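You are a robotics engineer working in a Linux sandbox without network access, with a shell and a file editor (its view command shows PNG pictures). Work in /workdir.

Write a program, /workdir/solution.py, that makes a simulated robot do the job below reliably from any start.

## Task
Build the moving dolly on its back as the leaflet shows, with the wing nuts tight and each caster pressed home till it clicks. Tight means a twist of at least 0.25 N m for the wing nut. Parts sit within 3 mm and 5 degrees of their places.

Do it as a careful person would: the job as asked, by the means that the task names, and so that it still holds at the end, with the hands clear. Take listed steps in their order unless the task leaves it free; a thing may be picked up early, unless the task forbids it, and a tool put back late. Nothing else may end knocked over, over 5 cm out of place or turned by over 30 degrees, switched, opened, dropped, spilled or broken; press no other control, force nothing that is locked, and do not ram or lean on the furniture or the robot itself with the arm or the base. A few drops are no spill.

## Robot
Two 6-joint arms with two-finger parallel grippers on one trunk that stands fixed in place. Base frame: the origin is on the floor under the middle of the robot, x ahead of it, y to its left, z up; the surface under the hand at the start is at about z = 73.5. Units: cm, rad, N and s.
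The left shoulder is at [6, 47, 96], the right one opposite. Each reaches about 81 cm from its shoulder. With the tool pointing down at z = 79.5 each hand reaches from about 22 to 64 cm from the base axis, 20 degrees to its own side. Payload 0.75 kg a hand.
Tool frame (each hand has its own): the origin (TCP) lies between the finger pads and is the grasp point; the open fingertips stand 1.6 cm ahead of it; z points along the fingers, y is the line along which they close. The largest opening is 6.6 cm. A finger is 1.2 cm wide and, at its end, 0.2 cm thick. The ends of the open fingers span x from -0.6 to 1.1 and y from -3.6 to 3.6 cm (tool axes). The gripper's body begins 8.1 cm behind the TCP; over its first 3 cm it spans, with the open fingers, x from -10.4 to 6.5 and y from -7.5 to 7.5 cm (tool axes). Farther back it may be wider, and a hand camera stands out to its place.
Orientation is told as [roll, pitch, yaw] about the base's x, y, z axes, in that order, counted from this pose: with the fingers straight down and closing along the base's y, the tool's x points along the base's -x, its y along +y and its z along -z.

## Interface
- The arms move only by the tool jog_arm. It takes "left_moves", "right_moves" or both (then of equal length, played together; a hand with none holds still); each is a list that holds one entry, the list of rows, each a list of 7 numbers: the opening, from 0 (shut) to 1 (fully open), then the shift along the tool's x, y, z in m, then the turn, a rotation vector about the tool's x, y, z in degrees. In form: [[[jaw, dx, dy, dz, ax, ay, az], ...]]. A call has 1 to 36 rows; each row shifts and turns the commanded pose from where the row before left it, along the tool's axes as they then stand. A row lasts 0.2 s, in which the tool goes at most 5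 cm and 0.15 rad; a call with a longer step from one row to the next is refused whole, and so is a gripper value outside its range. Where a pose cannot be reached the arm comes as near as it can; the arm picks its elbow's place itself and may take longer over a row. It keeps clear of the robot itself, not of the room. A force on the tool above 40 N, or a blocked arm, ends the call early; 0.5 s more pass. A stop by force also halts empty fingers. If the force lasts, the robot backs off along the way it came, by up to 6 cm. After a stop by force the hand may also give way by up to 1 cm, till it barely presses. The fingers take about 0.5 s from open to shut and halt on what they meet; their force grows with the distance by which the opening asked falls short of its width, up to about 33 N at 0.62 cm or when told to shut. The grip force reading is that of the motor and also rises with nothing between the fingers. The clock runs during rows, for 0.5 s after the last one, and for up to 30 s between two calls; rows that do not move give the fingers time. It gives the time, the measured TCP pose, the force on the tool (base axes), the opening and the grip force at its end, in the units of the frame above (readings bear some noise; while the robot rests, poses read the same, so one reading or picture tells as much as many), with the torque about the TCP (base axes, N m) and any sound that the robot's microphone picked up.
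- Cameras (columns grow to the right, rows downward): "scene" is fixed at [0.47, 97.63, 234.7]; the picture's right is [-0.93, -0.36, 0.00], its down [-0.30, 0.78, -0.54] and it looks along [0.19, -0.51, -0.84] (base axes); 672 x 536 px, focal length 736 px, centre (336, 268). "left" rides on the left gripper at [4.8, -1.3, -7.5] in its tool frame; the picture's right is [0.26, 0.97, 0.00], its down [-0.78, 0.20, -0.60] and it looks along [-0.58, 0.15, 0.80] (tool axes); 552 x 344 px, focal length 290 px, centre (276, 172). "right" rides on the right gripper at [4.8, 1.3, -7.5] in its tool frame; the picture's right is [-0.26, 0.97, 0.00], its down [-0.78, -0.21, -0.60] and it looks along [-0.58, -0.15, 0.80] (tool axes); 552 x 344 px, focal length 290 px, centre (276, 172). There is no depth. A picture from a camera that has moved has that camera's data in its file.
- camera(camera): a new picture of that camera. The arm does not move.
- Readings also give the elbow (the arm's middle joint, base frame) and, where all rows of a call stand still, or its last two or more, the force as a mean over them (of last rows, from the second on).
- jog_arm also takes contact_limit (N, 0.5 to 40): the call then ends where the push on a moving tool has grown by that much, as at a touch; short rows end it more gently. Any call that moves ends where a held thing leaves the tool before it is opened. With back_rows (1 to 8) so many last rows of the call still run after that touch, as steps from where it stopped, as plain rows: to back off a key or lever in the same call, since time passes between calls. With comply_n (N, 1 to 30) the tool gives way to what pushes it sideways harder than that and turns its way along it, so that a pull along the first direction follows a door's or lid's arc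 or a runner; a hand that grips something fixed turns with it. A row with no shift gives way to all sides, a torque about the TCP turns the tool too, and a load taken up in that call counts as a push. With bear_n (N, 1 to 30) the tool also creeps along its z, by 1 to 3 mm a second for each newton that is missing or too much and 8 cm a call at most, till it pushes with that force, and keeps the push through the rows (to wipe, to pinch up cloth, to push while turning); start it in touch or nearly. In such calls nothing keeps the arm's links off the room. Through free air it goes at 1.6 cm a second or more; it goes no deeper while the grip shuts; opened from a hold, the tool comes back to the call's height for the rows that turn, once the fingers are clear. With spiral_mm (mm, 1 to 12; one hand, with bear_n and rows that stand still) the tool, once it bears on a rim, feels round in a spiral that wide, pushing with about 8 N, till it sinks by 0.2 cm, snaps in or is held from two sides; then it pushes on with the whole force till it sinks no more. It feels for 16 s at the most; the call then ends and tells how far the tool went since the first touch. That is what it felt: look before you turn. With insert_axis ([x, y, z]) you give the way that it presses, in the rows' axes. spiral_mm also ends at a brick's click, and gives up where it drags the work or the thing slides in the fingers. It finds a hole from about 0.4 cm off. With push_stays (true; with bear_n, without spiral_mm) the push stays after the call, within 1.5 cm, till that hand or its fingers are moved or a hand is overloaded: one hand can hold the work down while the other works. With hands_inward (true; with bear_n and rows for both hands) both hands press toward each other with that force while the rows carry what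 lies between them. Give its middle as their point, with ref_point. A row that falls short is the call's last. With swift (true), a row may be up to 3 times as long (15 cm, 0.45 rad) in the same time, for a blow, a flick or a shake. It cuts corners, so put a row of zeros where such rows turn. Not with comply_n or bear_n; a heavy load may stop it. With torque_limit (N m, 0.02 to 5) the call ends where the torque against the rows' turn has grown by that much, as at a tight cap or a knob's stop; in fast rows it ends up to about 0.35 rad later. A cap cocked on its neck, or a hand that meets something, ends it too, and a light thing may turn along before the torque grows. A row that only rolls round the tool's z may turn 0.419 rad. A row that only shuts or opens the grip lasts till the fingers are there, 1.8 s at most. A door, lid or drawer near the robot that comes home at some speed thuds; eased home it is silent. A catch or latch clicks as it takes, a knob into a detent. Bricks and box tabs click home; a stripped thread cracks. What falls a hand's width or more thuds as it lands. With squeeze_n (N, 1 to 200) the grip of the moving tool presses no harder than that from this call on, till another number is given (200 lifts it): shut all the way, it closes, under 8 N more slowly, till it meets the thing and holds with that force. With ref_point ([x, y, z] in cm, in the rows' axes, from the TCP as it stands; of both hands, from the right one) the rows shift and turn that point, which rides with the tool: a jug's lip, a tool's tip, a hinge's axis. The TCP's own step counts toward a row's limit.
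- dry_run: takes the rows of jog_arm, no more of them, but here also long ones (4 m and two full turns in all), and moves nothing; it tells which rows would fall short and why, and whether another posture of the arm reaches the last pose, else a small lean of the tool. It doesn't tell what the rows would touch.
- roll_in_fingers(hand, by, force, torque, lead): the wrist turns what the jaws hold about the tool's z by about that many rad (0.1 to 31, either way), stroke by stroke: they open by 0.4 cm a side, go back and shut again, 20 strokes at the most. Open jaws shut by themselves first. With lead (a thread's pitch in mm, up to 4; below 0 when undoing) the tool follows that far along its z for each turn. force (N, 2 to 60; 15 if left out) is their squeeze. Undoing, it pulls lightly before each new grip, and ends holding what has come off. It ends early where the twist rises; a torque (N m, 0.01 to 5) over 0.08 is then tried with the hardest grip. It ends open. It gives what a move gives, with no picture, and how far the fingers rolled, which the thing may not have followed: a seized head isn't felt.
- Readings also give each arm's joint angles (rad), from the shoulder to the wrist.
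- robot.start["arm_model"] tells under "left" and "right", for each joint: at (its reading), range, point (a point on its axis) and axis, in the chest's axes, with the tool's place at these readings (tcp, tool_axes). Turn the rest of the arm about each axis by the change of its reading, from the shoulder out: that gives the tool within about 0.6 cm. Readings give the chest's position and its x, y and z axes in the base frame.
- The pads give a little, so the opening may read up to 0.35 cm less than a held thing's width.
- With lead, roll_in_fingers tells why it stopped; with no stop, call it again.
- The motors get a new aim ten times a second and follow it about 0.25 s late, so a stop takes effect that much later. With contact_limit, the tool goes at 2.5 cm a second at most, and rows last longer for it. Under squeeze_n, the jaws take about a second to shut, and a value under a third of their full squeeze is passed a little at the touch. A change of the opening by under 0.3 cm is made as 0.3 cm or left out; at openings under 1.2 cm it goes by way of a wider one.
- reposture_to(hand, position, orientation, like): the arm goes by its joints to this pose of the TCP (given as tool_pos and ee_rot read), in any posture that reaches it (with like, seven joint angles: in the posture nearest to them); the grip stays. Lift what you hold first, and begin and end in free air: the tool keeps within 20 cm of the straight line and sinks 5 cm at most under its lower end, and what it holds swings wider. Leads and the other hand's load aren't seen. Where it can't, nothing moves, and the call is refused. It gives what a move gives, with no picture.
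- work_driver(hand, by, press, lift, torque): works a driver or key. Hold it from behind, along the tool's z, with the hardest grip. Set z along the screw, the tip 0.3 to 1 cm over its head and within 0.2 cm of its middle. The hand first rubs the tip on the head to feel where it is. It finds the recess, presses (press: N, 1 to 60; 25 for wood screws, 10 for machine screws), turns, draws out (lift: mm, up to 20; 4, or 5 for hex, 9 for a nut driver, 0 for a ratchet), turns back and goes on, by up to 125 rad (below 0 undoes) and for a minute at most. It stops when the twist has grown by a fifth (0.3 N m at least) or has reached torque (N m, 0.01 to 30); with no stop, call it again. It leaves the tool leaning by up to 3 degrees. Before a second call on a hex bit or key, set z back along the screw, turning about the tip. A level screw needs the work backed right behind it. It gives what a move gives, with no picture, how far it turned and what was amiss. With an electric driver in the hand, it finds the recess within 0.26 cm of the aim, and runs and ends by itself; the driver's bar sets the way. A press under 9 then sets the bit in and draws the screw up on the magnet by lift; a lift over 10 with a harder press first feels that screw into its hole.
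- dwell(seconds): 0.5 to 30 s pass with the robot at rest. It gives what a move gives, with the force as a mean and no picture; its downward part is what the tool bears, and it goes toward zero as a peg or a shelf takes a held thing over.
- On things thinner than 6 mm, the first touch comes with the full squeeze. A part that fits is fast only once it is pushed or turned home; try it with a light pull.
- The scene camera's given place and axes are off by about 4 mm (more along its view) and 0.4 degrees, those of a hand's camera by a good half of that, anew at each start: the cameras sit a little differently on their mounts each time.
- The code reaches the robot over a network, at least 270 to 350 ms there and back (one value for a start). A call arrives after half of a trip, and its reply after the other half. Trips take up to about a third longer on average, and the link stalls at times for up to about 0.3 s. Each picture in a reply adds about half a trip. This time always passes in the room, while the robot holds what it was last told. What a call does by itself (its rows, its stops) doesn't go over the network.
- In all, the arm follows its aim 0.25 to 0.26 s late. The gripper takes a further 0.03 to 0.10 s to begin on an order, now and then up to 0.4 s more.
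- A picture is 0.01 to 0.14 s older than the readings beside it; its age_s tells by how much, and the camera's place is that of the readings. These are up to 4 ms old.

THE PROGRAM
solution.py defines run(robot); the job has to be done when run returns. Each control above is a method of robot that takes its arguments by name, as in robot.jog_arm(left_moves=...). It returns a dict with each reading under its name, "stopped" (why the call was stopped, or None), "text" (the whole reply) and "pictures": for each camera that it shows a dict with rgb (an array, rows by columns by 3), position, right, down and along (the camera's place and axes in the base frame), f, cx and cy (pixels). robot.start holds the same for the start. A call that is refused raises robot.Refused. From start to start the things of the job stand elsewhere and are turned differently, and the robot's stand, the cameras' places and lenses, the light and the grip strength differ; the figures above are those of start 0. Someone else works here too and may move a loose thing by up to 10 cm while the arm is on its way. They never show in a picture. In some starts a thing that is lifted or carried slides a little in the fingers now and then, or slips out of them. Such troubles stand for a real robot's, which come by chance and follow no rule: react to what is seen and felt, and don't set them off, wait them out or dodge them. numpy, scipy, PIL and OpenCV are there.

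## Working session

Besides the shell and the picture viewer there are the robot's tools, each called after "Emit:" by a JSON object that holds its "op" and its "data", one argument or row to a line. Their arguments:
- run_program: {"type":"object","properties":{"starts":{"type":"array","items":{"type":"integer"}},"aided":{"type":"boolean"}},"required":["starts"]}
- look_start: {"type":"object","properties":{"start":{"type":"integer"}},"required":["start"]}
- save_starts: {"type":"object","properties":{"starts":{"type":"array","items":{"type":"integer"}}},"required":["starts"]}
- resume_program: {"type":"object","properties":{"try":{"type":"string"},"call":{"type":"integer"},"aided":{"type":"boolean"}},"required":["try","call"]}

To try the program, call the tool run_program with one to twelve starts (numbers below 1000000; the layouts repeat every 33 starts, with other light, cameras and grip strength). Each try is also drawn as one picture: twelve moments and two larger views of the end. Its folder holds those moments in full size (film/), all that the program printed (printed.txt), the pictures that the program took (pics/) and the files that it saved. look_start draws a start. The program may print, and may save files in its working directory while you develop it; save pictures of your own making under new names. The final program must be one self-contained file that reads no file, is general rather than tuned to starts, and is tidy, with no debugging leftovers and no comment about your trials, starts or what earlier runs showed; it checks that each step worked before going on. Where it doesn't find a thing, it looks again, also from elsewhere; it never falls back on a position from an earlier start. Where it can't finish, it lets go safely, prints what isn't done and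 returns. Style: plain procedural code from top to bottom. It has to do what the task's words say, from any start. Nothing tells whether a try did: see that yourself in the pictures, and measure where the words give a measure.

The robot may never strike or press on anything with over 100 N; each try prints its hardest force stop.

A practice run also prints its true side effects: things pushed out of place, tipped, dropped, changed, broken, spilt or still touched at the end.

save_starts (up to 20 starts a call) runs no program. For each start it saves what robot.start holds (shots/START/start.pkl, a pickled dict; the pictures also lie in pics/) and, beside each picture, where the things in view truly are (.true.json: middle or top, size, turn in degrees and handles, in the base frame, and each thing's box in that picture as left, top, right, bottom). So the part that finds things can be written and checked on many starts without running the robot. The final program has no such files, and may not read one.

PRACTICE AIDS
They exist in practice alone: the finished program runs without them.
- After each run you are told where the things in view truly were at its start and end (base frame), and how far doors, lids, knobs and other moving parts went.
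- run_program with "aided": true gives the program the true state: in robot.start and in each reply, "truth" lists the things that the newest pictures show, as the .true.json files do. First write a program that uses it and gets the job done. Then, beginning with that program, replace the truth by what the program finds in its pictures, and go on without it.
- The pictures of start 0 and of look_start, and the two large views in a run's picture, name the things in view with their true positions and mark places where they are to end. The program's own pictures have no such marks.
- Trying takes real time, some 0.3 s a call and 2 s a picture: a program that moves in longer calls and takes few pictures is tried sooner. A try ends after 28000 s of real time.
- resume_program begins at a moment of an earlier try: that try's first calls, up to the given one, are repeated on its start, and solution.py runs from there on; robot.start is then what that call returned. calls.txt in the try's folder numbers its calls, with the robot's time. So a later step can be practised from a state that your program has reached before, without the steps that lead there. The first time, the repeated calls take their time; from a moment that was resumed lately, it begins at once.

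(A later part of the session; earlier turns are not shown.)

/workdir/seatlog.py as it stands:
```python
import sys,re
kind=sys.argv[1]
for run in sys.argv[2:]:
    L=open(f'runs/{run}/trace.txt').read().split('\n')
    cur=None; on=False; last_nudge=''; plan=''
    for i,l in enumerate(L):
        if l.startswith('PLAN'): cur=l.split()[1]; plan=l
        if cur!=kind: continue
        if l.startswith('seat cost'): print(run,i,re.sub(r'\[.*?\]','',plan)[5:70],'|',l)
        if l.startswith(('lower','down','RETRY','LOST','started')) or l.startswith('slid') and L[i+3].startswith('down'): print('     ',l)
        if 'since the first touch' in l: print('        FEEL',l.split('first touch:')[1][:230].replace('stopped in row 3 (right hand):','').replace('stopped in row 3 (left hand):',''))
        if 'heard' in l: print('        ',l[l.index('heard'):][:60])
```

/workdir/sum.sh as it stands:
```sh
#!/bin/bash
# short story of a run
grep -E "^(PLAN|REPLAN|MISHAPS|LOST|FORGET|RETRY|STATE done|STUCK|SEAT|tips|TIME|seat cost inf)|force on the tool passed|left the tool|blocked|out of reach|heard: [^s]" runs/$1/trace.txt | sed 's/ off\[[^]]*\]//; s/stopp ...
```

```bash
cd /workdir; for s in 43 51 53 58; do echo == $s; ./sum.sh 030_start$s | sed 's/(array//; s/np.float64//; s/ own 0//'; done
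```

```text
== 43
PLAN spine [23.07 3.35 74.32] left cost 6.6 width 3.0 roll 0.13 lean 0
done1 call 109
PLAN rail [52.04 33.82 73.52] left cost 7.6 width 4.6 lean 0 ([34.32, 2.13, 75.27]), (0.0))
PLAN rail [34.55 2.23 75.42] right cost 2.2 width 4.6 lean 0
done2 call 152
PLAN rail [37.5 48.22 73.49] left cost 1.6 width 4.6 lean 0
done3 call 179
PLAN nut [ 37.59 -21.44 73.52] right cost 0.5 width 1.6 lean 0
done4 call 281
PLAN nut [ 37.85 -50.01 73.51] right cost 1.0 width 1.6 lean 0
done5 call 360
PLAN nut [ 24.98 -18.93 73.5 ] right cost 6.2 width 1.6 lean 10 ([34.39, 2.08, 75.35]), (0.0))
PLAN nut [34.56 2.16 75.35] left cost 0.4 width 1.6 lean 0
done6 call 469
PLAN nut [ 60.89 -28.97 73.5 ] right cost 6.4 width 1.6 lean 10 ([34.27, 2.27, 75.39]), (0.0))
PLAN nut [34.46 2.45 75.35] left cost 0.6 width 1.6 lean 0
done7 call 570
PLAN ring [ 54.64 -49.41 74.27] right cost 0.8 width 5.6 lean 10
done8 call 596
PLAN ring [ 52.56 -28.99 74.2 ] right cost 0.5 width 5.6 lean 0
RETRY
done9 call 633
PLAN ring [ 24.71 -28. 74.25] right cost 6.8 width 5.6 lean 10 ([34.68, 2.2 , 76.08]), (0.0))
PLAN ring [34.74 2.2 76.08] left cost 0.5 width 5.6 lean 0
done10 call 679
PLAN ring [ 73.96 -32.96 74.29] right cost 11.4 width 5.6 lean 32 ([36.03, 2.32, 76.07]), (0.0))
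PLAN ring [35.98 2.2 76.09] left cost 0.6 width 5.6 lean 0
done11 call 721
PLAN caster [ 53.65 -39.46 76.93] right cost 0.6 width 5.0 lean 2 own 2
done12 call 754
PLAN caster [ 27.54 -37.54 76.86] right cost 1.0 width 5.0 lean 16 own 4
done13 call 787
PLAN caster [ 35.39 -28.55 75.42] right cost 20.8 width 5.0 lean 7 own 94 ([34.71, -5.26, 77.37]), (95.0))
PLAN caster [35.09 -5.53 77.24] left cost 7.3 width 5.0 lean 46 own 98
done14 call 835
PLAN caster [ 29.03 -45.89 75.47] right cost 21.8 width 5.0 lean 9 own 94 ([34.71, -5.24, 77.34]), (95.0))
PLAN caster [34.79 -5.29 77.22] left cost 9.8 width 5.0 roll 0.13 lean 46 own 94
done15 call 882
TIME cpu 155 jog 1897 camera 145
== 51
PLAN spine [23.53 4.2 74.3 ] left cost 4.9 width 3.0 roll 0.13 lean 0
done1 call 104
PLAN rail [53.6 47.96 73.53] left cost 7.7 width 4.6 lean 10 ([35. , -2. , 75.32]), (0.0))
PLAN rail [34.9 -2.03 75.28] right cost 2.1 width 4.6 lean 0
done2 call 147
PLAN rail [43.25 32.36 73.42] left cost 1.4 width 4.6 lean 0
done3 call 175
PLAN nut [ 48.33 -23.4 73.51] right cost 0.8 width 1.6 lean 0
done4 call 270
PLAN nut [ 27.36 -19.17 73.52] right cost 0.7 width 1.6 lean 0
done5 call 354
PLAN nut [ 58.06 -20.7 73.48] right cost 7.5 width 1.6 lean 0 ([35. , -2. , 75.28]), (0.0))
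PLAN nut [34.98 -2.1 75.27] left cost 0.9 width 1.6 lean 0
 l869 [49.52 22.89 81.27] w1.37/33 F[-1 1 -0] Mz-0.03 [0.4 0.1] the force on the tool passed its limit at 40 N 
done6 call 457
PLAN nut [ 68.16 -23.04 73.51] right cost 15.6 width 1.6 roll 0.13 lean 44 ([36.4 , 2.69, 75.25]), (0.0
PLAN nut [36.43 2.69 75.24] left cost 0.7 width 1.6 lean 0
done7 call 563
PLAN ring [ 55.85 -28.01 74.26] right cost 1.6 width 5.6 lean 10
FORGET ring [ 55.85 -28.01 74.2 ]
MISHAPS 1
PLAN ring [ 41.66 -19.76 74.2 ] right cost 1.7 width 5.6 lean 10
RETRY
done8 call 619
PLAN ring [ 59.67 -47.21 74.2 ] right cost 0.4 width 5.6 lean 0
done9 call 646
PLAN ring [ 37.28 -29.08 74.21] right cost 6.6 width 5.6 lean 0 ([36.23, -0.88, 76. ]), (0.0))
PLAN ring [36.37 -0.88 75.99] left cost 0.8 width 5.6 lean 0
done10 call 687
PLAN ring [ 64.5 -26.55 74.21] right cost 7.9 width 5.6 lean 20 ([24. , -2. , 74.2]), (0.0))
PLAN ring [24.09 -2. 74.19] left cost 0.8 width 5.6 lean 10
done11 call 730
PLAN caster [ 47.18 -33.67 76.88] right cost 1.1 width 5.0 lean 17 own 4
done12 call 764
PLAN caster [ 36.2 -46.59 75.47] right cost 17.2 width 5.0 lean 15 own 95 ([ 29.5 , -20. , 75.47]), (95.0))
PLAN caster [ 29.33 -20.26 75.43] right cost 5.9 width 5.0 lean 46 own 98
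done13 call 810
PLAN caster [ 29.59 -47.55 75.54] right cost 21.5 width 5.0 lean 6 own 94 ([35. , -2. , 77.29]), (95.0))
PLAN caster [35.09 -1.97 77.17] left cost 9.7 width 5.0 roll 0.13 lean 46 own 94
done14 call 863
PLAN caster [ 64.62 -37.95 75.49] right cost 17.6 width 5.0 lean 25 own 94 ([35. , -2. , 77.36]), (95.0))
PLAN caster [34.96 -1.94 77.21] left cost 7.2 width 5.0 roll 0.13 lean 53 own 94
done15 call 912
TIME cpu 155 jog 2100 camera 165
== 53
PLAN spine [21.32 1.97 74.25] right cost 13.5 width 3.0 roll 0.25 lean 10
done1 call 99
PLAN rail [41.74 25.06 73.44] left cost 8.9 width 4.6 lean 0 ([34.07, -0.42, 75.28]), (0.0))
PLAN rail [34.01 -0.51 75.43] right cost 3.2 width 4.6 lean 0
done2 call 144
PLAN rail [41.82 45.9 73.56] left cost 1.5 width 4.6 lean 0
done3 call 173
PLAN nut [ 44.67 -25.79 73.51] right cost 0.6 width 1.6 lean 0
done4 call 267
PLAN nut [ 37.48 -24.04 73.51] right cost 0.8 width 1.6 lean 0
done5 call 349
PLAN nut [ 23.41 -52.93 73.5 ] right cost 6.9 width 1.6 lean 20 ([33.48, 3.52, 75.29]), (0.0))
PLAN nut [33.58 3.76 75.3 ] left cost 0.3 width 1.6 lean 0
done6 call 444
PLAN nut [ 65.75 -36.04 73.52] right cost 7.2 width 1.6 lean 20 ([33.39, 3.48, 75.42]), (0.0))
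PLAN nut [33.38 3.5 75.39] left cost 0.6 width 1.6 lean 0
done7 call 543
PLAN ring [ 56.55 -28.84 74.2 ] right cost 0.9 width 5.6 lean 10
RETRY
done8 call 582
PLAN ring [ 47.13 -55.32 74.19] right cost 0.7 width 5.6 lean 0
done9 call 607
PLAN ring [ 27.37 -31.3 74.21] right cost 7.0 width 5.6 lean 10 ([33.42, 3.41, 76.01]), (0.0))
PLAN ring [33.17 3.56 76.06] left cost 0.3 width 5.6 lean 0
done10 call 650
PLAN ring [ 70.31 -27.88 74.2 ] right cost 6.7 width 5.6 lean 32
done11 call 675
PLAN caster [ 53.44 -43.24 76.9 ] right cost 0.5 width 5.0 lean 0
done12 call 707
PLAN caster [ 26.79 -23.75 75.26] right cost 9.5 width 5.0 roll -0.13 lean 41 own 86
FORGET caster [ 26.79 -23.75 75.26]
MISHAPS 1
PLAN caster [ 66.41 -50.73 75.44] right cost 12.2 width 5.0 roll 0.13 lean 40 own 94
done13 call 740
PLAN caster [ 27.07 -25.7 75.42] right cost 16.9 width 5.0 lean 8 own 98 ([35. , -8. , 77.33]), (95.0))
PLAN caster [35.28 -7.79 77.23] left cost 7.9 width 5.0 lean 55 own 98
done14 call 786
PLAN caster [ 66.4 -50.68 75.49] right cost 11.7 width 5.0 roll 0.13 lean 40 own 94
FORGET caster [ 66.4 -50.68 75.47]
MISHAPS 1
PLAN caster [ 26.09 -43.53 75.41] right cost 20.3 width 5.0 lean 12 own 99 ([35. , -8. , 77.22]), (95.0))
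MISHAPS 1
PLAN caster [35.25 -7.9 77.28] left cost 8.2 width 5.0 lean 46 own 98
done15 call 833
TIME cpu 178 jog 1970 camera 162
== 58
PLAN spine [22.11 -2.04 74.25] left cost 8.1 width 3.0 roll 0.13 lean 0
done1 call 101
PLAN rail [39.16 29.32 73.47] left cost 7.7 width 4.6 lean 0 ([32.7 , 0.4 , 75.25]), (0.0))
PLAN rail [32.68 0.43 75.41] right cost 2.0 width 4.6 lean 0
done2 call 146
PLAN rail [35.09 46.02 73.51] left cost 1.8 width 4.6 lean 0
done3 call 171
PLAN nut [ 32.69 -20.63 73.52] right cost 0.8 width 1.6 lean 0
done4 call 264
PLAN nut [ 63.15 -37.25 73.5 ] right cost 1.4 width 1.6 lean 0
done5 call 354
PLAN nut [ 63.72 -24.17 73.5 ] right cost 9.6 width 4.2 lean 20 ([32.56, 0.53, 75.34]), (0.0))
PLAN nut [32.63 0.6 75.33] left cost 0.4 width 1.6 lean 0
done6 call 466
PLAN nut [ 71.69 -35.03 73.48] right cost 11.2 width 4.2 lean 32 ([32.59, 0.49, 75.2 ]), (0.0))
PLAN nut [32.65 0.54 75.19] left cost 0.7 width 1.6 lean 0
RETRY
done7 call 581
PLAN ring [ 54.16 -28.76 74.2 ] right cost 0.9 width 5.6 lean 10
done8 call 608
PLAN ring [ 53.28 -20.78 74.19] right cost 0.6 width 5.6 lean 0
done9 call 631
PLAN ring [ 42.31 -49.89 74.21] right cost 6.3 width 5.6 lean 0 ([32.31, 0.52, 76.11]), (0.0))
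PLAN ring [32.35 0.52 76.11] left cost 0.3 width 5.6 lean 0
done10 call 674
PLAN ring [ 23.59 -29.61 74.2 ] right cost 7.3 width 5.6 lean 10 ([32.4 , 0.57, 76.01]), (0.0))
PLAN ring [32.38 0.59 76.05] left cost 0.7 width 5.6 lean 10
done11 call 719
PLAN caster [ 31.62 -38.35 76.84] right cost 0.9 width 5.0 lean 2 own 2
done12 call 752
PLAN caster [ 44.21 -35.34 75.68] right cost 2.8 width 5.0 lean 26 own 26
FORGET caster [ 44.21 -35.34 75.68]
MISHAPS 1
PLAN caster [ 43. -33.25 76.09] right cost 1.3 width 5.0 lean 17 own 16
done13 call 781
PLAN caster [ 29.15 -50.2 75.43] right cost 22.6 width 5.0 lean 6 own 94 ([32.32, 0.48, 77.32]), (95.0))
PLAN caster [32.17 0.51 77.21] left cost 9.5 width 5.0 roll 0.13 lean 43 own 94
done14 call 829
PLAN caster [ 25.69 -40.68 75.5 ] right cost 21.9 width 5.0 lean 15 own 94 ([ 35. , -20. , 75.47]), (95.0))
PLAN caster [ 34.89 -20.05 75.46] right cost 10.5 width 5.0 roll 0.13 lean 56 own 94
done15 call 881
TIME cpu 160 jog 1986 camera 151
```

```bash
cd /workdir && python3 seatlog.py caster 030_start43 030_start51 030_start53 030_start58 | grep -v "slid\|heard" | cut -c1-110 | awk '/seat cost/{print; n=0; next} /lower/{n++; if(n==1)print; next} {print}'
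```

```text
030_start43 1514 caster  right cost 0.6 width 5.0 roll 0.00 lean 2 own 2 None | seat cost 0.2
      lower [-0.02, 0.034, 2.453, -0.001, 0.017, -0.001] -2.3
      down [0.021, 0.014, 0.53, -0.004, 0.033, -0.009] 0.59
030_start43 1587 caster  right cost 1.0 width 5.0 roll 0.00 lean 16 own 4 None | seat cost 0.3
      lower [-0.105, 0.031, 2.326, -0.001, 0.003, -0.003] 1.7
      down [-0.048, 0.069, 0.324, 0.004, -0.002, 0.0] 0.34
030_start43 1691 caster  left cost 7.3 width 5.0 roll 0.00 lean 46 own 98 None | seat cost 1.7
      lower [0.012, -0.021, 2.374, -0.001, 0.002, 0.015] -0.2
      down [0.061, -0.005, 0.252, 0.0, 0.006, 0.013] 0.27
030_start43 1797 caster  left cost 9.8 width 5.0 roll 0.13 lean 46 own 94 None | seat cost 1.7
      lower [0.049, -0.168, 2.284, 0.005, -0.001, 0.008] -0.9
      down [0.057, -0.039, 0.284, 0.025, 0.001, 0.004] 0.36
030_start51 1564 caster  right cost 1.1 width 5.0 roll 0.00 lean 17 own 4 None | seat cost 0.3
      lower [-0.028, 0.007, 2.313, -0.004, -0.015, -0.011] -2.7
        FEEL  [-0.28, 0.02, -0.94] |  it sank and bears again, or is held from two sides
      down [-0.073, 0.095, 0.125, -0.023, 0.001, 0.008] 0.28
030_start51 1667 caster  right cost 5.9 width 5.0 roll 0.00 lean 46 own 98 None | seat cost 1.7
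      lower [-0.007, 0.033, 2.281, 0.002, -0.008, -0.011] -0.1
      down [0.016, 0.058, 0.251, 0.008, -0.004, 0.005] 0.27
030_start51 1770 caster  left cost 9.7 width 5.0 roll 0.13 lean 46 own 94 None | seat cost 1.7
      lower [0.012, -0.002, 2.403, -0.007, -0.004, 0.002] 2.0
        FEEL  [-0.05, 0.06, -2.21] |  it sank and bears again, or is held from two sides
      down [0.036, 0.027, 0.296, 0.009, 0.018, 0.004] 0.34
030_start51 1876 caster  left cost 7.2 width 5.0 roll 0.13 lean 53 own 94 None | seat cost 1.2
      lower [0.105, 0.016, 2.409, -0.011, 0.006, 0.009] 0.0
      down [0.067, 0.057, 0.33, -0.009, 0.037, -0.005] 0.45
030_start53 1430 caster  right cost 0.5 width 5.0 roll 0.00 lean 0 own 0 None | seat cost 0.2
      lower [-0.047, 0.098, 2.451, 0.002, 0.017, 0.005] -2.4
      down [0.007, 0.002, 0.291, -0.001, 0.032, 0.002] 0.35
030_start53 1510 caster  right cost 12.2 width 5.0 roll 0.13 lean 40 own 94 None | seat cost 1.7
      lower [-0.054, -0.022, 2.437, 0.001, -0.001, 0.008] 0.1
      down [0.055, 0.009, 0.281, 0.027, -0.006, 0.032] 0.35
030_start53 1611 caster  left cost 7.9 width 5.0 roll 0.00 lean 55 own 98 None | seat cost 1.6
      lower [-0.056, -0.018, 2.459, -0.012, 0.002, 0.005] 0.0
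      down [0.028, -0.001, 0.259, -0.016, 0.008, 0.006] 0.29
030_start53 1722 caster  left cost 8.2 width 5.0 roll 0.00 lean 46 own 98 None | seat cost 1.8
      lower [0.082, 0.075, 2.384, -0.001, 0.003, 0.009] 3.0
        FEEL  [-0.06, 0.1, -2.19] |  it sank and bears again, or is held from two sides
      down [0.085, 0.063, 0.216, 0.001, -0.007, 0.048] 0.26
030_start58 1507 caster  right cost 0.9 width 5.0 roll 0.00 lean 2 own 2 None | seat cost 0.3
      lower [0.031, -0.07, 2.237, -0.003, 0.007, -0.009] -3.1
      down [0.028, 0.011, 0.63, -0.005, 0.024, -0.016] 0.68
030_start58 1588 caster  right cost 1.3 width 5.0 roll 0.00 lean 17 own 16 None | seat cost 0.3
      lower [0.054, 0.026, 2.091, -0.0, -0.005, -0.004] -0.6
      down [-0.065, 0.085, 0.624, 0.004, 0.009, -0.002] 0.65
030_start58 1686 caster  left cost 9.5 width 5.0 roll 0.13 lean 43 own 94 None | seat cost 1.8
      lower [-0.258, -0.071, 2.559, -0.004, -0.005, 0.002] -0.2
        FEEL  [-0.13, 0.01, -2.25] |  it sank and bears again, or is held from two sides
      down [-0.072, -0.077, 0.157, 0.01, 0.008, 0.004] 0.21
030_start58 1791 caster  right cost 10.5 width 5.0 roll 0.13 lean 56 own 94 None | seat cost 2.1
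      lower [-0.053, 0.076, 2.406, -0.014, 0.004, -0.015] -1.8
      down [-0.039, 0.061, 0.424, -0.029, 0.006, -0.001] 0.5
```

```bash
cd /workdir; ls; cp -r src old/src_030; wc -l src/*.py; cat build.py
```

```text
base.py
build.py
bundle.py
cfit.pkl
cv.py
e1.py
e2.py
e3.py
e4.py
e5.py
lib.py
m.png
mock.py
mont.py
old
pics
plot.py
res.py
runs
seatlog.py
shapes.py
shots
solution.py
src
start0
sub.py
sum.sh
t_a.py
t_b.py
t_c.py
t_cfit.py
t_cv.py
t_cv2.py
t_cv3.py
t_d.py
t_e.py
t_f.py
t_fg.py
t_free.py
t_g.py
t_grip.py
t_h.py
t_i.py
t_p.py
t_plan.py
t_reach.py
t_redis.py
t_rest.py
t_right.py
t_sfit.py
t_z.py
truth.py
v
vis.py
    97 src/dev.py
   150 src/p1_geometry.py
   165 src/p2_shapes.py
   172 src/p3_vision.py
    88 src/p4_room.py
   263 src/p5_moves.py
   134 src/p6a_looks.py
   356 src/p6b_finding.py
   215 src/p7_plans.py
   561 src/p8_skills.py
   190 src/p9_job.py
    55 src/x1.py
    96 src/x2.py
    54 src/x3.py
    48 src/x4.py
    22 src/x5.py
    38 src/x6.py
    46 src/x7.py
     7 src/x8.py
    22 src/x9.py
    27 src/xlib.py
  2806 total
import sys,glob,re
def source(parts,dev=True):
    s=''.join(open(p).read() for p in parts)
    if not dev: s=''.join(l for l in s.splitlines(True) if '# DEV' not in l)
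    return s
if __name__=='__main__':
    a=sys.argv[1:]
    core=sorted(glob.glob('/workdir/src/p*.py'))
    if a==['final']: s=source(core,False)
    else: s=source(core+['/workdir/src/dev.py']+a)
    open('/workdir/solution.py','w').write(s)
    open('/workdir/lib.py','w').write(source(core+['/workdir/src/dev.py']))
    compile(s,'solution.py','exec')
```

```bash
cd /workdir; cat src/p1_geometry.py src/p2_shapes.py
```

```text
"""Builds the moving dolly: spine, two rails, four wing nuts, four bumper rings, four casters.

Lengths are in cm and angles in rad; a pose is a 4 x 4 matrix in the base frame.
"""
from itertools import accumulate

import cv2
import numpy as np
from numpy.linalg import inv
from scipy.optimize import least_squares
from scipy.spatial import ConvexHull, cKDTree
from scipy.spatial.transform import Rotation

PI = np.pi
TABLE_Z = 73.5
SIDE = {'left': 1, 'right': -1}
RANDOM = np.random.default_rng(0)
STATE = {}


# ---------------------------------------------------------------- poses

def unit(v):
    return v / np.maximum(np.linalg.norm(v, axis=-1, keepdims=True), 1e-9)


def shift(x=0.0, y=0.0, z=0.0):
    x, y, z = np.broadcast_arrays(x, y, z)
    T = np.tile(np.eye(4), x.shape + (1, 1))
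    T[..., 0, 3], T[..., 1, 3], T[..., 2, 3] = x, y, z
    return T


def spin(i, j, angle):
    T = np.tile(np.eye(4), np.shape(angle) + (1, 1))
    T[..., i, i] = T[..., j, j] = np.cos(angle)
    T[..., j, i], T[..., i, j] = np.sin(angle), -np.sin(angle)
    return T


def rx(angle):
    return spin(1, 2, angle)


def ry(angle):
    return spin(2, 0, angle)


def rz(angle):
    return spin(0, 1, angle)


HALF_TURNS, ALL_ROUND = rz(np.array([0, PI])), rz(np.arange(24) * PI / 12)


def frame(R, place):
    T = np.eye(4)
    T[:3, :3], T[:3, 3] = R, place
    return T


def apply(T, points):
    points = np.asarray(points, float)
    moved = points @ np.swapaxes(T[..., :3, :3], -1, -2)
    return moved + (T[..., :3, 3] if points.ndim == 1 else T[..., None, :3, 3])


def motion(six):
    """The pose for a shift and a rotation vector."""
    return frame(Rotation.from_rotvec(six[3:]).as_matrix(), six[:3])


def six_of(T):
    return np.concatenate([T[..., :3, 3], Rotation.from_matrix(T[..., :3, :3]).as_rotvec()], axis=-1)


def level_at(T):
    """The base's axes at the place of T."""
    return shift(*T[:3, 3])


def yaw_of(T):
    return np.arctan2(T[1, 0], T[0, 0])


def lean_of(T):
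    return np.arccos(np.clip(T[..., 2, 2], -1, 1))


def apart(A, B):
    return np.linalg.norm(A[..., :3, 3] - B[..., :3, 3], axis=-1)


def line(A, B, step):
    """Poses from A (left out) to B, at most step apart."""
    six = six_of(inv(A) @ B)
    n = int(max(np.linalg.norm(six[:3]) / step, np.linalg.norm(six[3:]) / 0.08)) + 1
    return np.array([A @ motion(six * k / n) for k in range(1, n + 1)])


# ---------------------------------------------------------------- the arms' kinematics

DOWN = ry(PI)
UPPER_ARM, FOREARM, HAND = (5.95, 0, 30), 30, 19.98
JOINT_LOW = np.array([-2.0, -1.5, 0.44, -1.9, 0.25, -2.98])
JOINT_HIGH = np.array([2.0, 1.19, 2.85, 1.9, 2.12, 2.98])


def chain(hand, q):
    """The frames of the six links: two at the shoulder, one at the elbow, two at the wrist, and the tool's."""
    s, q = -SIDE[hand], np.moveaxis(np.asarray(q), -1, 0)
    return list(accumulate([shift(6, 47 * SIDE[hand], 96) @ rz(s * q[0]), ry(q[1]), shift(*UPPER_ARM) @ ry(q[2]),
                            shift(z=FOREARM) @ rz(s * q[3]), ry(q[4]), rz(s * q[5]) @ shift(z=HAND)], np.matmul))


def forward(hand, q):
    """The tool's pose as the motors tell it."""
    return chain(hand, q)[-1]


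def inverse(hand, T):
    """Joint angles with the elbow up and the wrist bent down; out of reach, the elbow comes out straight."""
    s = -SIDE[hand]
    wrist = T[..., :3, 3] - HAND * T[..., :3, 2] - [6, 47 * SIDE[hand], 96]
    waist, out, up = np.arctan2(wrist[..., 1], wrist[..., 0]), np.hypot(wrist[..., 0], wrist[..., 1]), wrist[..., 2]
    upper, crook = np.linalg.norm(UPPER_ARM), np.arctan2(UPPER_ARM[0], UPPER_ARM[2])
    bend = np.arccos(np.clip((out ** 2 + up ** 2 - upper ** 2 - FOREARM ** 2) / (2 * upper * FOREARM), -1, 1))
    shoulder = np.arctan2(out, up) - np.arctan2(FOREARM * np.sin(bend), upper + FOREARM * np.cos(bend)) - crook
    M = ry(-shoulder - bend - crook) @ rz(-waist) @ T
    return np.stack([s * waist, shoulder, bend + crook, s * np.arctan2(M[..., 1, 2], M[..., 0, 2]), lean_of(M),
                     s * np.arctan2(M[..., 2, 1], -M[..., 2, 0])], axis=-1)


def tool_at(hand, q, errors=None):
    """The tool's true pose. The errors are: joint zeros (6), the arm's foot (3), the tool on its flange (6)."""
    errors = STATE[hand]['errors'] if errors is None else errors
    return shift(*errors[6:9]) @ forward(hand, q + errors[:6]) @ motion(errors[9:])


def joints_for(hand, T):
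    errors = STATE[hand]['errors']
    return inverse(hand, shift(*-errors[6:9]) @ T @ inv(motion(errors[9:]))) - errors[:6]


def in_range(q):
    return ((q > JOINT_LOW) & (q < JOINT_HIGH)).all(axis=-1)


def tool_of(hand):
    return tool_at(hand, STATE[hand]['q'])


# ---------------------------------------------------------------- the shapes of things, as convex solids

TABLE, PINE, TEAK, BLUE, RED, STEEL, TYRE, HUB, HOLE, ROBOT, PEG, PAPER = range(12)
# Each material against the table: log brightness, red over green, green over blue.
TINT = np.array([[0, 0, 0], [-.15, .17, .38], [-.75, .38, .42], [-.5, -.5, -.5], [-.8, 1.0, -.05], [-.25, -.03, -.05],
                 [-1.1, -.05, -.08], [-.1, 0, 0], [-1.7, .3, .1], [-1.6, 0, 0], [-.5, .15, .25], [0, 0.02, 0.08]])
NO_POINTS = np.zeros((0, 3))
ON_EDGE = rx(PI / 2)

DECK_TOP, STUD_X, STUD_Y, STUD_TOP, PEG_X, PEG_TOP = 1.8, 16.63, 4.2, 5.25, 8.52, 3.06
RAIL_TOP, BOSS_Y, BOSS_TOP = 2.8, 10.36, 4.2
WHEEL, STEM, COLLAR = (1.41, 0, 3.72), 2.82, 0.14
STAND_TOP, STAND_HOLES = 3.4, (-11.15, -3.7, 3.7, 11.15)
LEAFLET_HALF, LEAFLET_HEIGHT, LEAFLET_SLOPE = 21.0, 26.6, 0.545
PLATFORM_X, PLATFORM_Z = 17.5, 83.7


def solid(corners, stuff, points=NO_POINTS, ways=NO_POINTS, cone=None):
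    """A convex body, with points on its edges and the ways these edges run."""
    planes = ConvexHull(corners).equations
    planes = planes[np.unique(planes.round(4), axis=0, return_index=True)[1]]
    mid = (corners.min(0) + corners.max(0)) / 2
    return dict(corners=corners, planes=planes, stuff=stuff, mid=mid, size=np.linalg.norm(corners - mid, axis=1).max(),
                points=points, ways=ways, cone=cone)


def loft(lower, upper, stuff, T=np.eye(4), gap=0.4):
    lower, upper = apply(T, lower), apply(T, upper)
    points, ways = [], []
    for a, b in [*zip(lower, np.roll(lower, 1, 0)), *zip(upper, np.roll(upper, 1, 0)), *zip(lower, upper)]:
        n = max(1, round(np.linalg.norm(b - a) / gap))
        points += [a + (b - a) * (k + 0.5) / n for k in range(n)]
        ways += [unit(b - a)] * n
    return [solid(np.vstack([lower, upper]), stuff, np.array(points), np.array(ways))]


def prism(corners, z0, z1, stuff, T=np.eye(4), gap=0.4):
    return loft([(*p, z0) for p in corners], [(*p, z1) for p in corners], stuff, T, gap)


def block(x0, x1, y0, y1, z0, z1, stuff, gap=0.5):
    return prism([(x0, y0), (x1, y0), (x1, y1), (x0, y1)], z0, z1, stuff, gap=gap)


def turned(profile, stuff, T=np.eye(4), n=24):
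    """A body of revolution from its (radius, height) profile."""
    around = T @ rz(np.arange(n) * 2 * PI / n)
    solids = []
    for k, ((r0, z0), (r1, z1)) in enumerate(zip(profile, profile[1:])):
        rims = np.vstack([apply(around, [r0, 0, z0]), apply(around, [r1, 0, z1])])
        first = n if k or z1 - z0 < 0.03 else 0
        solids.append(solid(rims, stuff, rims[first:], np.tile(around[:, :3, 1], (2, 1))[first:],
                            (T, r0, z0, r1, z1) if z1 - z0 > 0.1 else None))
    return solids


def spot(x, y, z, radius, stuff=HOLE, n=16):
    return turned([(radius, z - 0.01), (radius, z + 0.01)], stuff, shift(x, y), n)


def deck_shape():
    shape = block(-19, 19, -12.5, 12.5, 0, DECK_TOP, PINE, 0.8)
    clear = shape[0]['points'][:, 2] > 0
    shape[0].update(points=shape[0]['points'][clear], ways=shape[0]['ways'][clear])
    for x in (-1, 1):
        shape += turned([(0.365, DECK_TOP), (0.365, PEG_TOP - 0.3), (0.28, PEG_TOP)], PEG, shift(x * PEG_X), 12)
        for y in (-1, 1):
            shape += turned([(0.33, DECK_TOP), (0.33, STUD_TOP)], STEEL, shift(x * STUD_X, y * STUD_Y), 12)
    return shape


def spine_shape():
    shape = block(-18.8, 18.8, -1.5, 1.5, -0.8, 0.8, BLUE)
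    return shape + [s for x in (-PEG_X, PEG_X) for z in (-0.8, 0.8) for s in spot(x, 0, z, 0.43)]


def rail_shape():
    shape = (block(-2.29, 2.29, -1.6, 1.6, 1.66, RAIL_TOP, TEAK) + block(-2.29, 2.29, 1.6, 12.52, 0, RAIL_TOP, TEAK)
             + block(-2.29, 2.29, -12.52, -1.6, 0, RAIL_TOP, TEAK))
    for y in (-1, 1):
        shape += spot(0, y * STUD_Y, RAIL_TOP, 0.46) + spot(0, y * STUD_Y, 0, 0.46) + spot(0, y * BOSS_Y, 0, 0.53)
        shape += turned([(1.11, RAIL_TOP), (1.11, BOSS_TOP - 0.02)], TEAK, shift(0, y * BOSS_Y))
        shape += spot(0, y * BOSS_Y, BOSS_TOP - 0.01, 1.12, STEEL, 24) + spot(0, y * BOSS_Y, BOSS_TOP, 0.53)
    return shape


def nut_shape():
    shape = turned([(1.22, 0), (1.22, 0.19)], STEEL) + turned([(0.86, 0.19), (0.77, 1.2)], STEEL, n=20)
    wing = np.array([(0.75, 0.1), (2.09, 1.19), (2.12, 2.17), (1.72, 2.52), (1.21, 2.31), (0.69, 1.2)])
    for side in (-1, 1):
        shape += prism(wing * [side, 1], -0.17, 0.17, STEEL, ON_EDGE, 0.25)
    return shape + spot(0, 0, 1.2, 0.43) + spot(0, 0, 0, 0.43)


def ring_shape(n=24):
    wall = [(1.25, 0, -0.7), (2.54, 0, -0.7), (2.8, 0, -0.31), (2.8, 0, 0.31), (2.54, 0, 0.7), (1.25, 0, 0.7)]
    shape = []
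    for k in range(n):
        here, there = rz(k * 2 * PI / n), rz((k + 1) * 2 * PI / n)
        shape.append(solid(np.vstack([apply(here, wall), apply(there, wall)]), RED, apply(here, wall),
                           np.tile(here[:3, 1], (len(wall), 1))))
    return shape


def caster_shape():
    axle = shift(*WHEEL) @ ON_EDGE
    shape = turned([(2.1, -0.95), (2.5, -0.6), (2.5, 0.6), (2.1, 0.95)], TYRE, axle, 40)
    shape += turned([(1.62, -1), (1.62, 1)], HUB, axle, 32)
    shape += turned([(0.34, -STEM), (0.535, 0.29 - STEM), (0.535, 0)], STEEL, n=16)
    shape += turned([(1.7, 0), (1.905, 0.2), (1.905, 0.71), (1.7, 0.91)], STEEL, n=48)
    fork = [(-1.3, 0.91), (1.32, 0.91), (2.21, 3.61), (1.91, 4.41), (0.91, 4.41)]
    for side in (-1, 1):
        shape += prism(fork, side * 1.11, side * 1.3, STEEL, ON_EDGE, 0.3)
    return shape


def stand_shape():
    return block(-3, 3, -14, 14, 0, STAND_TOP, PINE, 0.7) + [s for y in STAND_HOLES for s in spot(0, y, STAND_TOP, 0.55)]


def finger_shape(side):
    mirror = np.array([1, side, 1])
    tip = np.array([(-0.19, 0, 1.59), (0.78, 0, 1.59), (0.78, 0.2, 1.59), (-0.19, 0.2, 1.59)])
    root = np.array([(-2.31, 0.58, -4.3), (1.98, 0.58, -4.3), (1.98, 2.78, -4.3), (-2.31, 2.78, -4.3)])
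    shape = loft(root * mirror, tip * mirror, ROBOT, gap=0.15)
    for profile in (((-2.31, -4.3), (2.3, -4.3), (-1.5, -8), (1, -8)),
                    ((2.3, -4.2), (3.1, -4.8), (3.35, -5.3), (3.25, -5.9), (2.7, -6.4), (1, -8), (0, -5))):
        shape.append(solid(np.array([(x, y, z) for x, z in profile for y in (0.7, 2.5)]) * mirror, ROBOT))
    return shape


def leaflet_shape():
    top = LEAFLET_SLOPE * LEAFLET_HEIGHT
    return prism([(0, 0), (0.1, 0), (top + 0.1, LEAFLET_HEIGHT), (top, LEAFLET_HEIGHT)], -LEAFLET_HALF, LEAFLET_HALF, PAPER, ON_EDGE, 1.0)


SHAPES = dict(deck=deck_shape(), spine=spine_shape(), rail=rail_shape(), nut=nut_shape(), ring=ring_shape(),
              caster=caster_shape(), stand=stand_shape(), leaflet=leaflet_shape(), finger=finger_shape(1), thumb=finger_shape(-1),
              link=block(-4.5, 6.5, -5.5, 5.5, -4, 33, ROBOT, 50), palm=block(-10.5, 7, -7.5, 7.5, -22, -4, ROBOT, 50),
              foot=block(-9, 9, -9, 9, -13, 3, ROBOT, 50), platform=block(-20, PLATFORM_X, -60, 60, 76.4, PLATFORM_Z, ROBOT, 200))
CORNERS = {kind: np.vstack([s['corners'] for s in shape]) for kind, shape in SHAPES.items()}
RADIUS = {kind: np.linalg.norm(corners, axis=1).max() for kind, corners in CORNERS.items()}


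def new_thing(kind, T):
    return dict(kind=kind, T=T, seat=None, held=None, name=object())


def fingers_at(tool, width):
    return [new_thing('finger', tool @ shift(0, width / 2)), new_thing('thumb', tool @ shift(0, -width / 2))]


def all_of(kind):
    return [thing for thing in STATE['things'] if thing['kind'] == kind]


def without(things, *gone):
    """The things but for the given ones; a trial copy of a thing stands for the thing itself."""
    return [t for t in things if not any(t['name'] is g['name'] for g in gone)]


def others_than(*gone):
    return without(STATE['things'], *gone)
```

```bash
cd /workdir; cat src/p3_vision.py src/p4_room.py
```

```text
# ---------------------------------------------------------------- fitting shapes to the edges in pictures

OPPONENT = np.array([[.33, .34, .33], [2, -2, 0], [0, 2, -2.]])


def square(R):
    u, _, v = np.linalg.svd(R)
    return u @ v


def view_of(picture):
    axes = np.array([picture['right'], picture['down'], picture['along']]).T
    return dict(T=frame(square(axes), picture['position']), f=picture['f'], robot=[],
                centre=np.array([picture['cx'], picture['cy']]) - 0.5, rgb=picture['rgb'],
                image=cv2.GaussianBlur(picture['rgb'].astype(np.float32), (0, 0), 0.6))


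def project(view, points):
    p = apply(inv(view['T']), points)
    return p[..., :2] / np.maximum(p[..., 2:], 1e-3) * view['f'] + view['centre']


def rays_of(view, pixels):
    flat = (np.asarray(pixels, float) - view['centre']) / view['f']
    return unit(np.concatenate([flat, np.ones(flat.shape[:-1] + (1,))], axis=-1)) @ view['T'][:3, :3].T


def aimed_at(rays, mid, size):
    return np.flatnonzero(rays @ mid > np.sqrt(mid @ mid - size ** 2)) if mid @ mid > size ** 2 else np.arange(len(rays))


def cast(eye, rays, things):
    """For each ray the depth, material, face normal and number of the thing that it meets first."""
    depth, stuff = np.full(len(rays), 1e4), np.full(len(rays), TABLE)
    face, owner = np.zeros((len(rays), 3)), np.full(len(rays), -1)
    for k, thing in enumerate(things):
        near = aimed_at(rays, thing['T'][:3, 3] - eye, RADIUS[thing['kind']])
        origin, ways = apply(inv(thing['T']), eye), rays[near] @ thing['T'][:3, :3]
        for s in SHAPES[thing['kind']] if len(near) else []:
            some = aimed_at(ways, s['mid'] - origin, s['size'])
            if not len(some):
                continue
            slope = ways[some] @ s['planes'][:, :3].T + 1e-12
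            at = -(s['planes'][:, :3] @ origin + s['planes'][:, 3]) / slope
            entries = np.where(slope < 0, at, -1e9)
            first, entry, some = entries.argmax(1), entries.max(1), near[some]
            hit = (entry < np.where(slope > 0, at, 1e9).min(1)) & (entry > 0) & (entry < depth[some])
            some = some[hit]
            depth[some], stuff[some], owner[some] = entry[hit], s['stuff'], k
            face[some] = s['planes'][first[hit], :3] @ thing['T'][:3, :3].T
    return depth, stuff, face, owner


def outline(thing, eye):
    """Points on a thing's edges and on the limbs of its round bodies, with the ways these run."""
    points, ways = [], []
    for s in SHAPES[thing['kind']]:
        points.append(s['points'])
        ways.append(s['ways'])
        if s['cone']:
            T, r0, z0, r1, z1 = s['cone']
            x, y, z = apply(inv(thing['T'] @ T), eye)
            half = np.arccos(np.clip((r0 + (r1 - r0) * (z - z0) / (z1 - z0)) / np.hypot(x, y), -1, 1))
            n = max(1, round((z1 - z0) / 0.25))
            for a in np.arctan2(y, x) + np.array([half, -half]) if 0 < half < PI else []:
                low, high = apply(T, [[r0 * np.cos(a), r0 * np.sin(a), z0], [r1 * np.cos(a), r1 * np.sin(a), z1]])
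                points.append(low + (high - low) * (np.arange(n)[:, None] + 0.5) / n)
                ways.append(np.tile(unit(high - low), (n, 1)))
    return apply(thing['T'], np.vstack(points)), np.vstack(ways) @ thing['T'][:3, :3].T


def edges(view, used, others, reach):
    """The visible edge points of the used things, and how well the picture shows such an edge across each."""
    eye, (height, width) = view['T'][:3, 3], view['image'].shape[:2]
    things = used + without(others + view['robot'], *used)
    lines = [outline(thing, eye) for thing in used]
    who = np.concatenate([np.full(len(points), k) for k, (points, _) in enumerate(lines)])
    points, ways = np.vstack([p for p, _ in lines]), np.vstack([w for _, w in lines])
    pixels, depth = project(view, points), (points - eye) @ view['T'][:3, 2]
    along = project(view, points + 0.01 * ways) - pixels
    ok = (depth > 1) & (pixels > 3).all(1) & (pixels < [width - 4, height - 4]).all(1) & (abs(along).sum(1) > 1e-4)
    points, who, pixels, along, depth = points[ok], who[ok], pixels[ok], unit(along[ok]), depth[ok]
    across = along @ [[0, 1], [-1, 0]]
    probes = np.vstack([pixels + k * across for k in (0, -1.1, 1.1, -4, 4)])
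    far, stuff, face, owner = (a.reshape(5, len(points), *a.shape[1:]) for a in cast(eye, rays_of(view, probes), things))
    fingers = used[0]['kind'] == 'finger'
    crease = ((face[1] * face[2]).sum(1) < 0.75) | (abs(far[1] - far[2]) > 0.6 + 0.02 * depth)
    ok = (far[0] > np.linalg.norm(points - eye, axis=1) - 0.12) & ((owner[1] == who) | (owner[2] == who))
    ok &= (stuff[1] != stuff[2]) if fingers else ((stuff[1] != stuff[2]) | crease) & (stuff != ROBOT).all(0)
    if not ok.any():
        return None
    points, who, pixels, along, depth, across = (a[ok] for a in (points, who, pixels, along, depth, across))
    before, after = stuff[1, ok], stuff[2, ok]
    track = pixels[:, None] + np.arange(-reach - 1, reach + 1.01, 0.5)[:, None] * across[:, None]
    profile = sum(cv2.remap(view['image'], (track + k * along[:, None]).astype(np.float32), None, cv2.INTER_LINEAR,
                            borderMode=cv2.BORDER_REPLICATE) for k in (-1, 0, 1)) / 3
    slope = (profile[:, 2:] - profile[:, :-2]) / (cv2.blur(profile, (13, 1))[:, 1:-1] + 25) @ OPPONENT.T
    step = (TINT[after] - TINT[before]) * [1, 2, 2]
    step[((before == STEEL) | (after == STEEL)) & (abs(step[:, 0]) < 0.9) | (before + after == TABLE + PINE), 0] = 0
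    sure = np.linalg.norm(step, axis=1) > 0.35
    see_through = ((before == HOLE) | (after == HOLE)) & bool(used[0]['held'])
    score = np.where((sure & ~see_through)[:, None], np.einsum('psc,pc->ps', slope, unit(step)), abs(slope[..., 0])).clip(0)
    pull = np.c_[across, -(across * (pixels - view['centre'])).sum(1) / view['f']] * (view['f'] / depth)[:, None]
    return dict(points=points, who=who, pixels=pixels, score=score, weight=np.where(sure, 1.0, 0.35),
                pull=pull @ view['T'][:3, :3].T)


def ridges(score, offsets, near, width):
    """For each edge point the best ridge of its score near a given offset: where it lies and how clear it is."""
    mid = score[:, 1:-1]
    strength = mid / (mid + 0.06) * (mid >= score[:, :-2]) * (mid > score[:, 2:])
    j = (np.sqrt(mid) * strength * np.exp(-0.5 * ((offsets[1:-1] - near[:, None]) / width) ** 2)).argmax(1)
    i = np.arange(len(j))
    a, b, c = score[i, j], score[i, j + 1], score[i, j + 2]
    return offsets[j + 1] + 0.25 * (a - c) / np.minimum(a - 2 * b + c, -1e-9) * (strength[i, j] > 0), strength[i, j]


def rough_step(found, A, moved, reach):
    """A random search for the motion that lays the most edge points on edges of the picture."""
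    soft = found['score'] / (found['score'] + 0.12) * found['weight'][:, None]
    pool, spread = np.zeros((1, A.shape[1])), 1.0
    for blur in (reach / 5, reach / 8, reach / 12, reach / 20):
        field = cv2.GaussianBlur(cv2.dilate(soft, np.ones((1, 2 * int(blur) + 1))), (0, 1), max(blur, 1.5))
        field[:, [0, -1]] = 0
        tries = np.vstack([pool, pool[RANDOM.integers(len(pool), size=1000)] + spread * RANDOM.normal(size=(1000, A.shape[1]))])
        at = np.clip(((tries @ A.T + reach + 0.5) * 2 + 0.5).astype(int), 0, field.shape[1] - 1)
        value = field[np.arange(len(A)), at].mean(1) - 0.002 * ((tries + moved) ** 2).sum(1)
        pool, spread = tries[np.argsort(-value)[:20]], spread * 0.4
    return pool[0]


def fit(views, used, others, freedoms, reaches=(8, 4, 2.5)):
    """Moves the used things till their edges lie on those in the views.

    A freedom is (things that move together, frame of that motion, spread of its six parts). Each used thing gets
    its 'match' (the share of its visible edge that is found) and 'seen' (how much edge is visible).
    Returns the covariance of the motions, or None where too little is in view."""
    spread = np.concatenate([f[2] for f in freedoms])
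    moved = np.zeros(len(spread))
    for thing in used:
        thing.update(match=0.0, seen=0.0)
    for reach in reaches:
        found = [e for e in (edges(view, used, others, reach) for view in views) if e]
        if sum(len(e['who']) for e in found) < 8:
            return None
        found = {key: np.concatenate([e[key] for e in found]) for key in found[0]}
        columns = []
        for members, P, _ in freedoms:
            moves = np.array([any(thing is m for m in members) for thing in used])[found['who'], None]
            columns += [moves * found['pull'] @ P[:3, :3],
                        moves * np.cross(found['points'] - P[:3, 3], found['pull']) @ P[:3, :3]]
        A, offsets = np.hstack(columns) * spread, np.arange(-reach - 0.5, reach + 0.51, 0.5)
        x, width = np.zeros(len(spread)), reach / 2
        if reach > 12:
            x, width = rough_step(found, A, moved, reach), max(reach / 8, 1.5)
        for _ in range(6):
            at, strength = ridges(found['score'], offsets, A @ x, width)
            trust = found['weight'] * strength / (1 + ((at - A @ x) / (0.6 * width)) ** 2) ** 2 / max(width, 1) ** 2
            stiffness = (A.T * trust) @ A + np.eye(len(x))
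            x, width = np.linalg.solve(stiffness, (A.T * trust) @ at - moved), max(width * 0.75, 0.8)
        moved += x
        for (members, P, _), six in zip(freedoms, (x * spread).reshape(-1, 6)):
            for thing in members:
                thing['T'] = P @ motion(six) @ inv(P) @ thing['T']
    good = (abs(at - A @ x) < 1.2) & (strength > 0.35)
    for k, thing in enumerate(used):
        weight = found['weight'] * (found['who'] == k)
        thing.update(seen=weight.sum(), match=(weight * good).sum() / max(weight.sum(), 1e-6))
    STATE['drawn'] = dict(pixels=found['pixels'], good=good)  # DEV
    return inv(stiffness) * np.outer(spread, spread)


# ---------------------------------------------------------------- free room round the hand

CELL, MAP_ORIGIN, MAP_SIZE, MAP_LEVELS, FAR_ENOUGH = 0.25, np.array([8.0, -72.0]), np.array([320, 576]), 72, 8.0


def hand_cloud():
    """Points on the hand as (x, y, z, the way they move on opening, padding)."""
    points = []
    for z in (1.59, 1.2, 0.7, 0.1, -0.6, -1.5, -2.8, -4.3):
        k = (1.59 - z) / 5.89
        x0, x1, inner, outer = -0.19 - 2.12 * k, 0.78 + 1.2 * k, 0.58 * k, 0.2 + 2.58 * k
        for side in (-1, 1):
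            points += [(x, side * y, z, side, 0.4 * k) for x, y in
                       ((x0, inner), (x1, inner), (x0, outer), (x1, outer), ((x0 + x1) / 2, outer))]
    points += [(3.3, side * y, -5.3, side, 0.4) for y in (0.7, 2.5) for side in (-1, 1)]
    points += [(x, y, -8.1, 0, 0.4) for x in (-3, 0, 3) for y in (-7.5, -4, 0, 4, 7.5)]
    points += [(x, y, z, 0, 0.8) for x, z in ((-6, -9), (-10.4, -9), (-10.4, -14)) for y in (-2.4, 2.4)]
    points += [(6.3, y, z, 0, 0.5) for y in (-2.2, 2.2) for z in (-7.2, -9.2)]
    points += [(0, 0, z, 0, 3.8) for z in (-14, -18, -22)]
    return np.array(points)


def body_cloud(kind):
    points = np.vstack([s['points'] for s in SHAPES[kind]])
    points = np.vstack([points, points * dict(spine=(1, 0, 1), rail=(0, 1, 1)).get(kind, 1)])
    return points[np.unique(np.floor(points / 0.9), axis=0, return_index=True)[1]]


HAND_CLOUD = hand_cloud()
CLOUDS = {kind: body_cloud(kind) for kind in ('deck', 'leaflet', 'stand', 'spine', 'rail', 'nut', 'ring', 'caster')}


def cells_of(points):
    cells = ((points[..., :2] - MAP_ORIGIN) / CELL + 0.5).astype(np.int32)
    return cells[..., 0].clip(0, MAP_SIZE[0] - 1), cells[..., 1].clip(0, MAP_SIZE[1] - 1)


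def room_of(things, steep):
    """A height map of the things and, level by level, the distance to them; height counts steep times."""
    tops = np.full(MAP_SIZE, TABLE_Z, np.float32)
    for thing in things:
        i, j = cells_of(apply(thing['T'], CORNERS[thing['kind']]))
        i, j = (a.ravel() for a in np.meshgrid(np.arange(i.min(), i.max() + 1), np.arange(j.min(), j.max() + 1)))
        eye = thing['T'][:3, 3] + [0, 0, 500]
        rays = unit(np.c_[MAP_ORIGIN + CELL * np.c_[i, j], np.full(len(i), TABLE_Z + 2)] - eye)
        tops[i, j] = np.maximum(tops[i, j], eye[2] + cast(eye, rays, [thing])[0] * rays[:, 2])
    gaps, below = [], np.full(MAP_SIZE, FAR_ENOUGH, np.float32)
    for level in TABLE_Z + 0.05 + CELL * np.arange(MAP_LEVELS):
        below = np.minimum(below + steep * CELL, FAR_ENOUGH)
        if level < tops.max():
            below = np.minimum(below, CELL * (cv2.distanceTransform((tops <= level).astype(np.uint8), cv2.DIST_L2, 5) - 0.5))
        gaps.append(below)
    return dict(tops=tops, gaps=np.array(gaps), steep=steep)


def platform_gap(points):
    x, y, z = np.moveaxis(points, -1, 0)
    return np.minimum(np.maximum(x - PLATFORM_X, z - PLATFORM_Z), np.maximum(np.hypot(x - 6, abs(y) - 47) - 7.5, z - 101))


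def gap_at(room, points):
    """How far points are from anything."""
    i, j = cells_of(points)
    level = ((points[..., 2] - TABLE_Z) / CELL + 0.5).astype(np.int32).clip(0, MAP_LEVELS - 1)
    gap = np.minimum(room['gaps'][level, i, j], room['steep'] * (points[..., 2] - room['tops'][i, j]))
    for leaflet in all_of('leaflet'):
        x, y, z = np.moveaxis(apply(inv(leaflet['T']), points), -1, 0)
        gap = np.minimum(gap, np.maximum(np.maximum(0.88 * (LEAFLET_SLOPE * z - x), abs(y) - LEAFLET_HALF), z - LEAFLET_HEIGHT) - 1)
    return np.minimum(gap, platform_gap(points))


def hand_points(tools, opening):
    points = HAND_CLOUD[:, :3] + np.asarray(opening)[..., None, None] / 2 * HAND_CLOUD[:, 3:4] * [0, 1, 0]
    return apply(tools, points)


def hand_gap(room, hand, q, opening):
    """The hand's least gap. The robot also keeps off its platform by the motors' reckoning."""
    gap = np.minimum(gap_at(room, hand_points(tool_at(hand, q), opening) - HAND_CLOUD[:, 4:] * [0, 0, 0.5]),
                     platform_gap(hand_points(forward(hand, q), opening)) + 0.3)
    return (gap - HAND_CLOUD[:, 4]).min(axis=-1)


def room_for(*free, steep=3):
    """The room among all things but the given ones and those in a hand."""
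    return room_of([t for t in others_than(*free) if not t['held'] and t['kind'] != 'leaflet'], steep)
```

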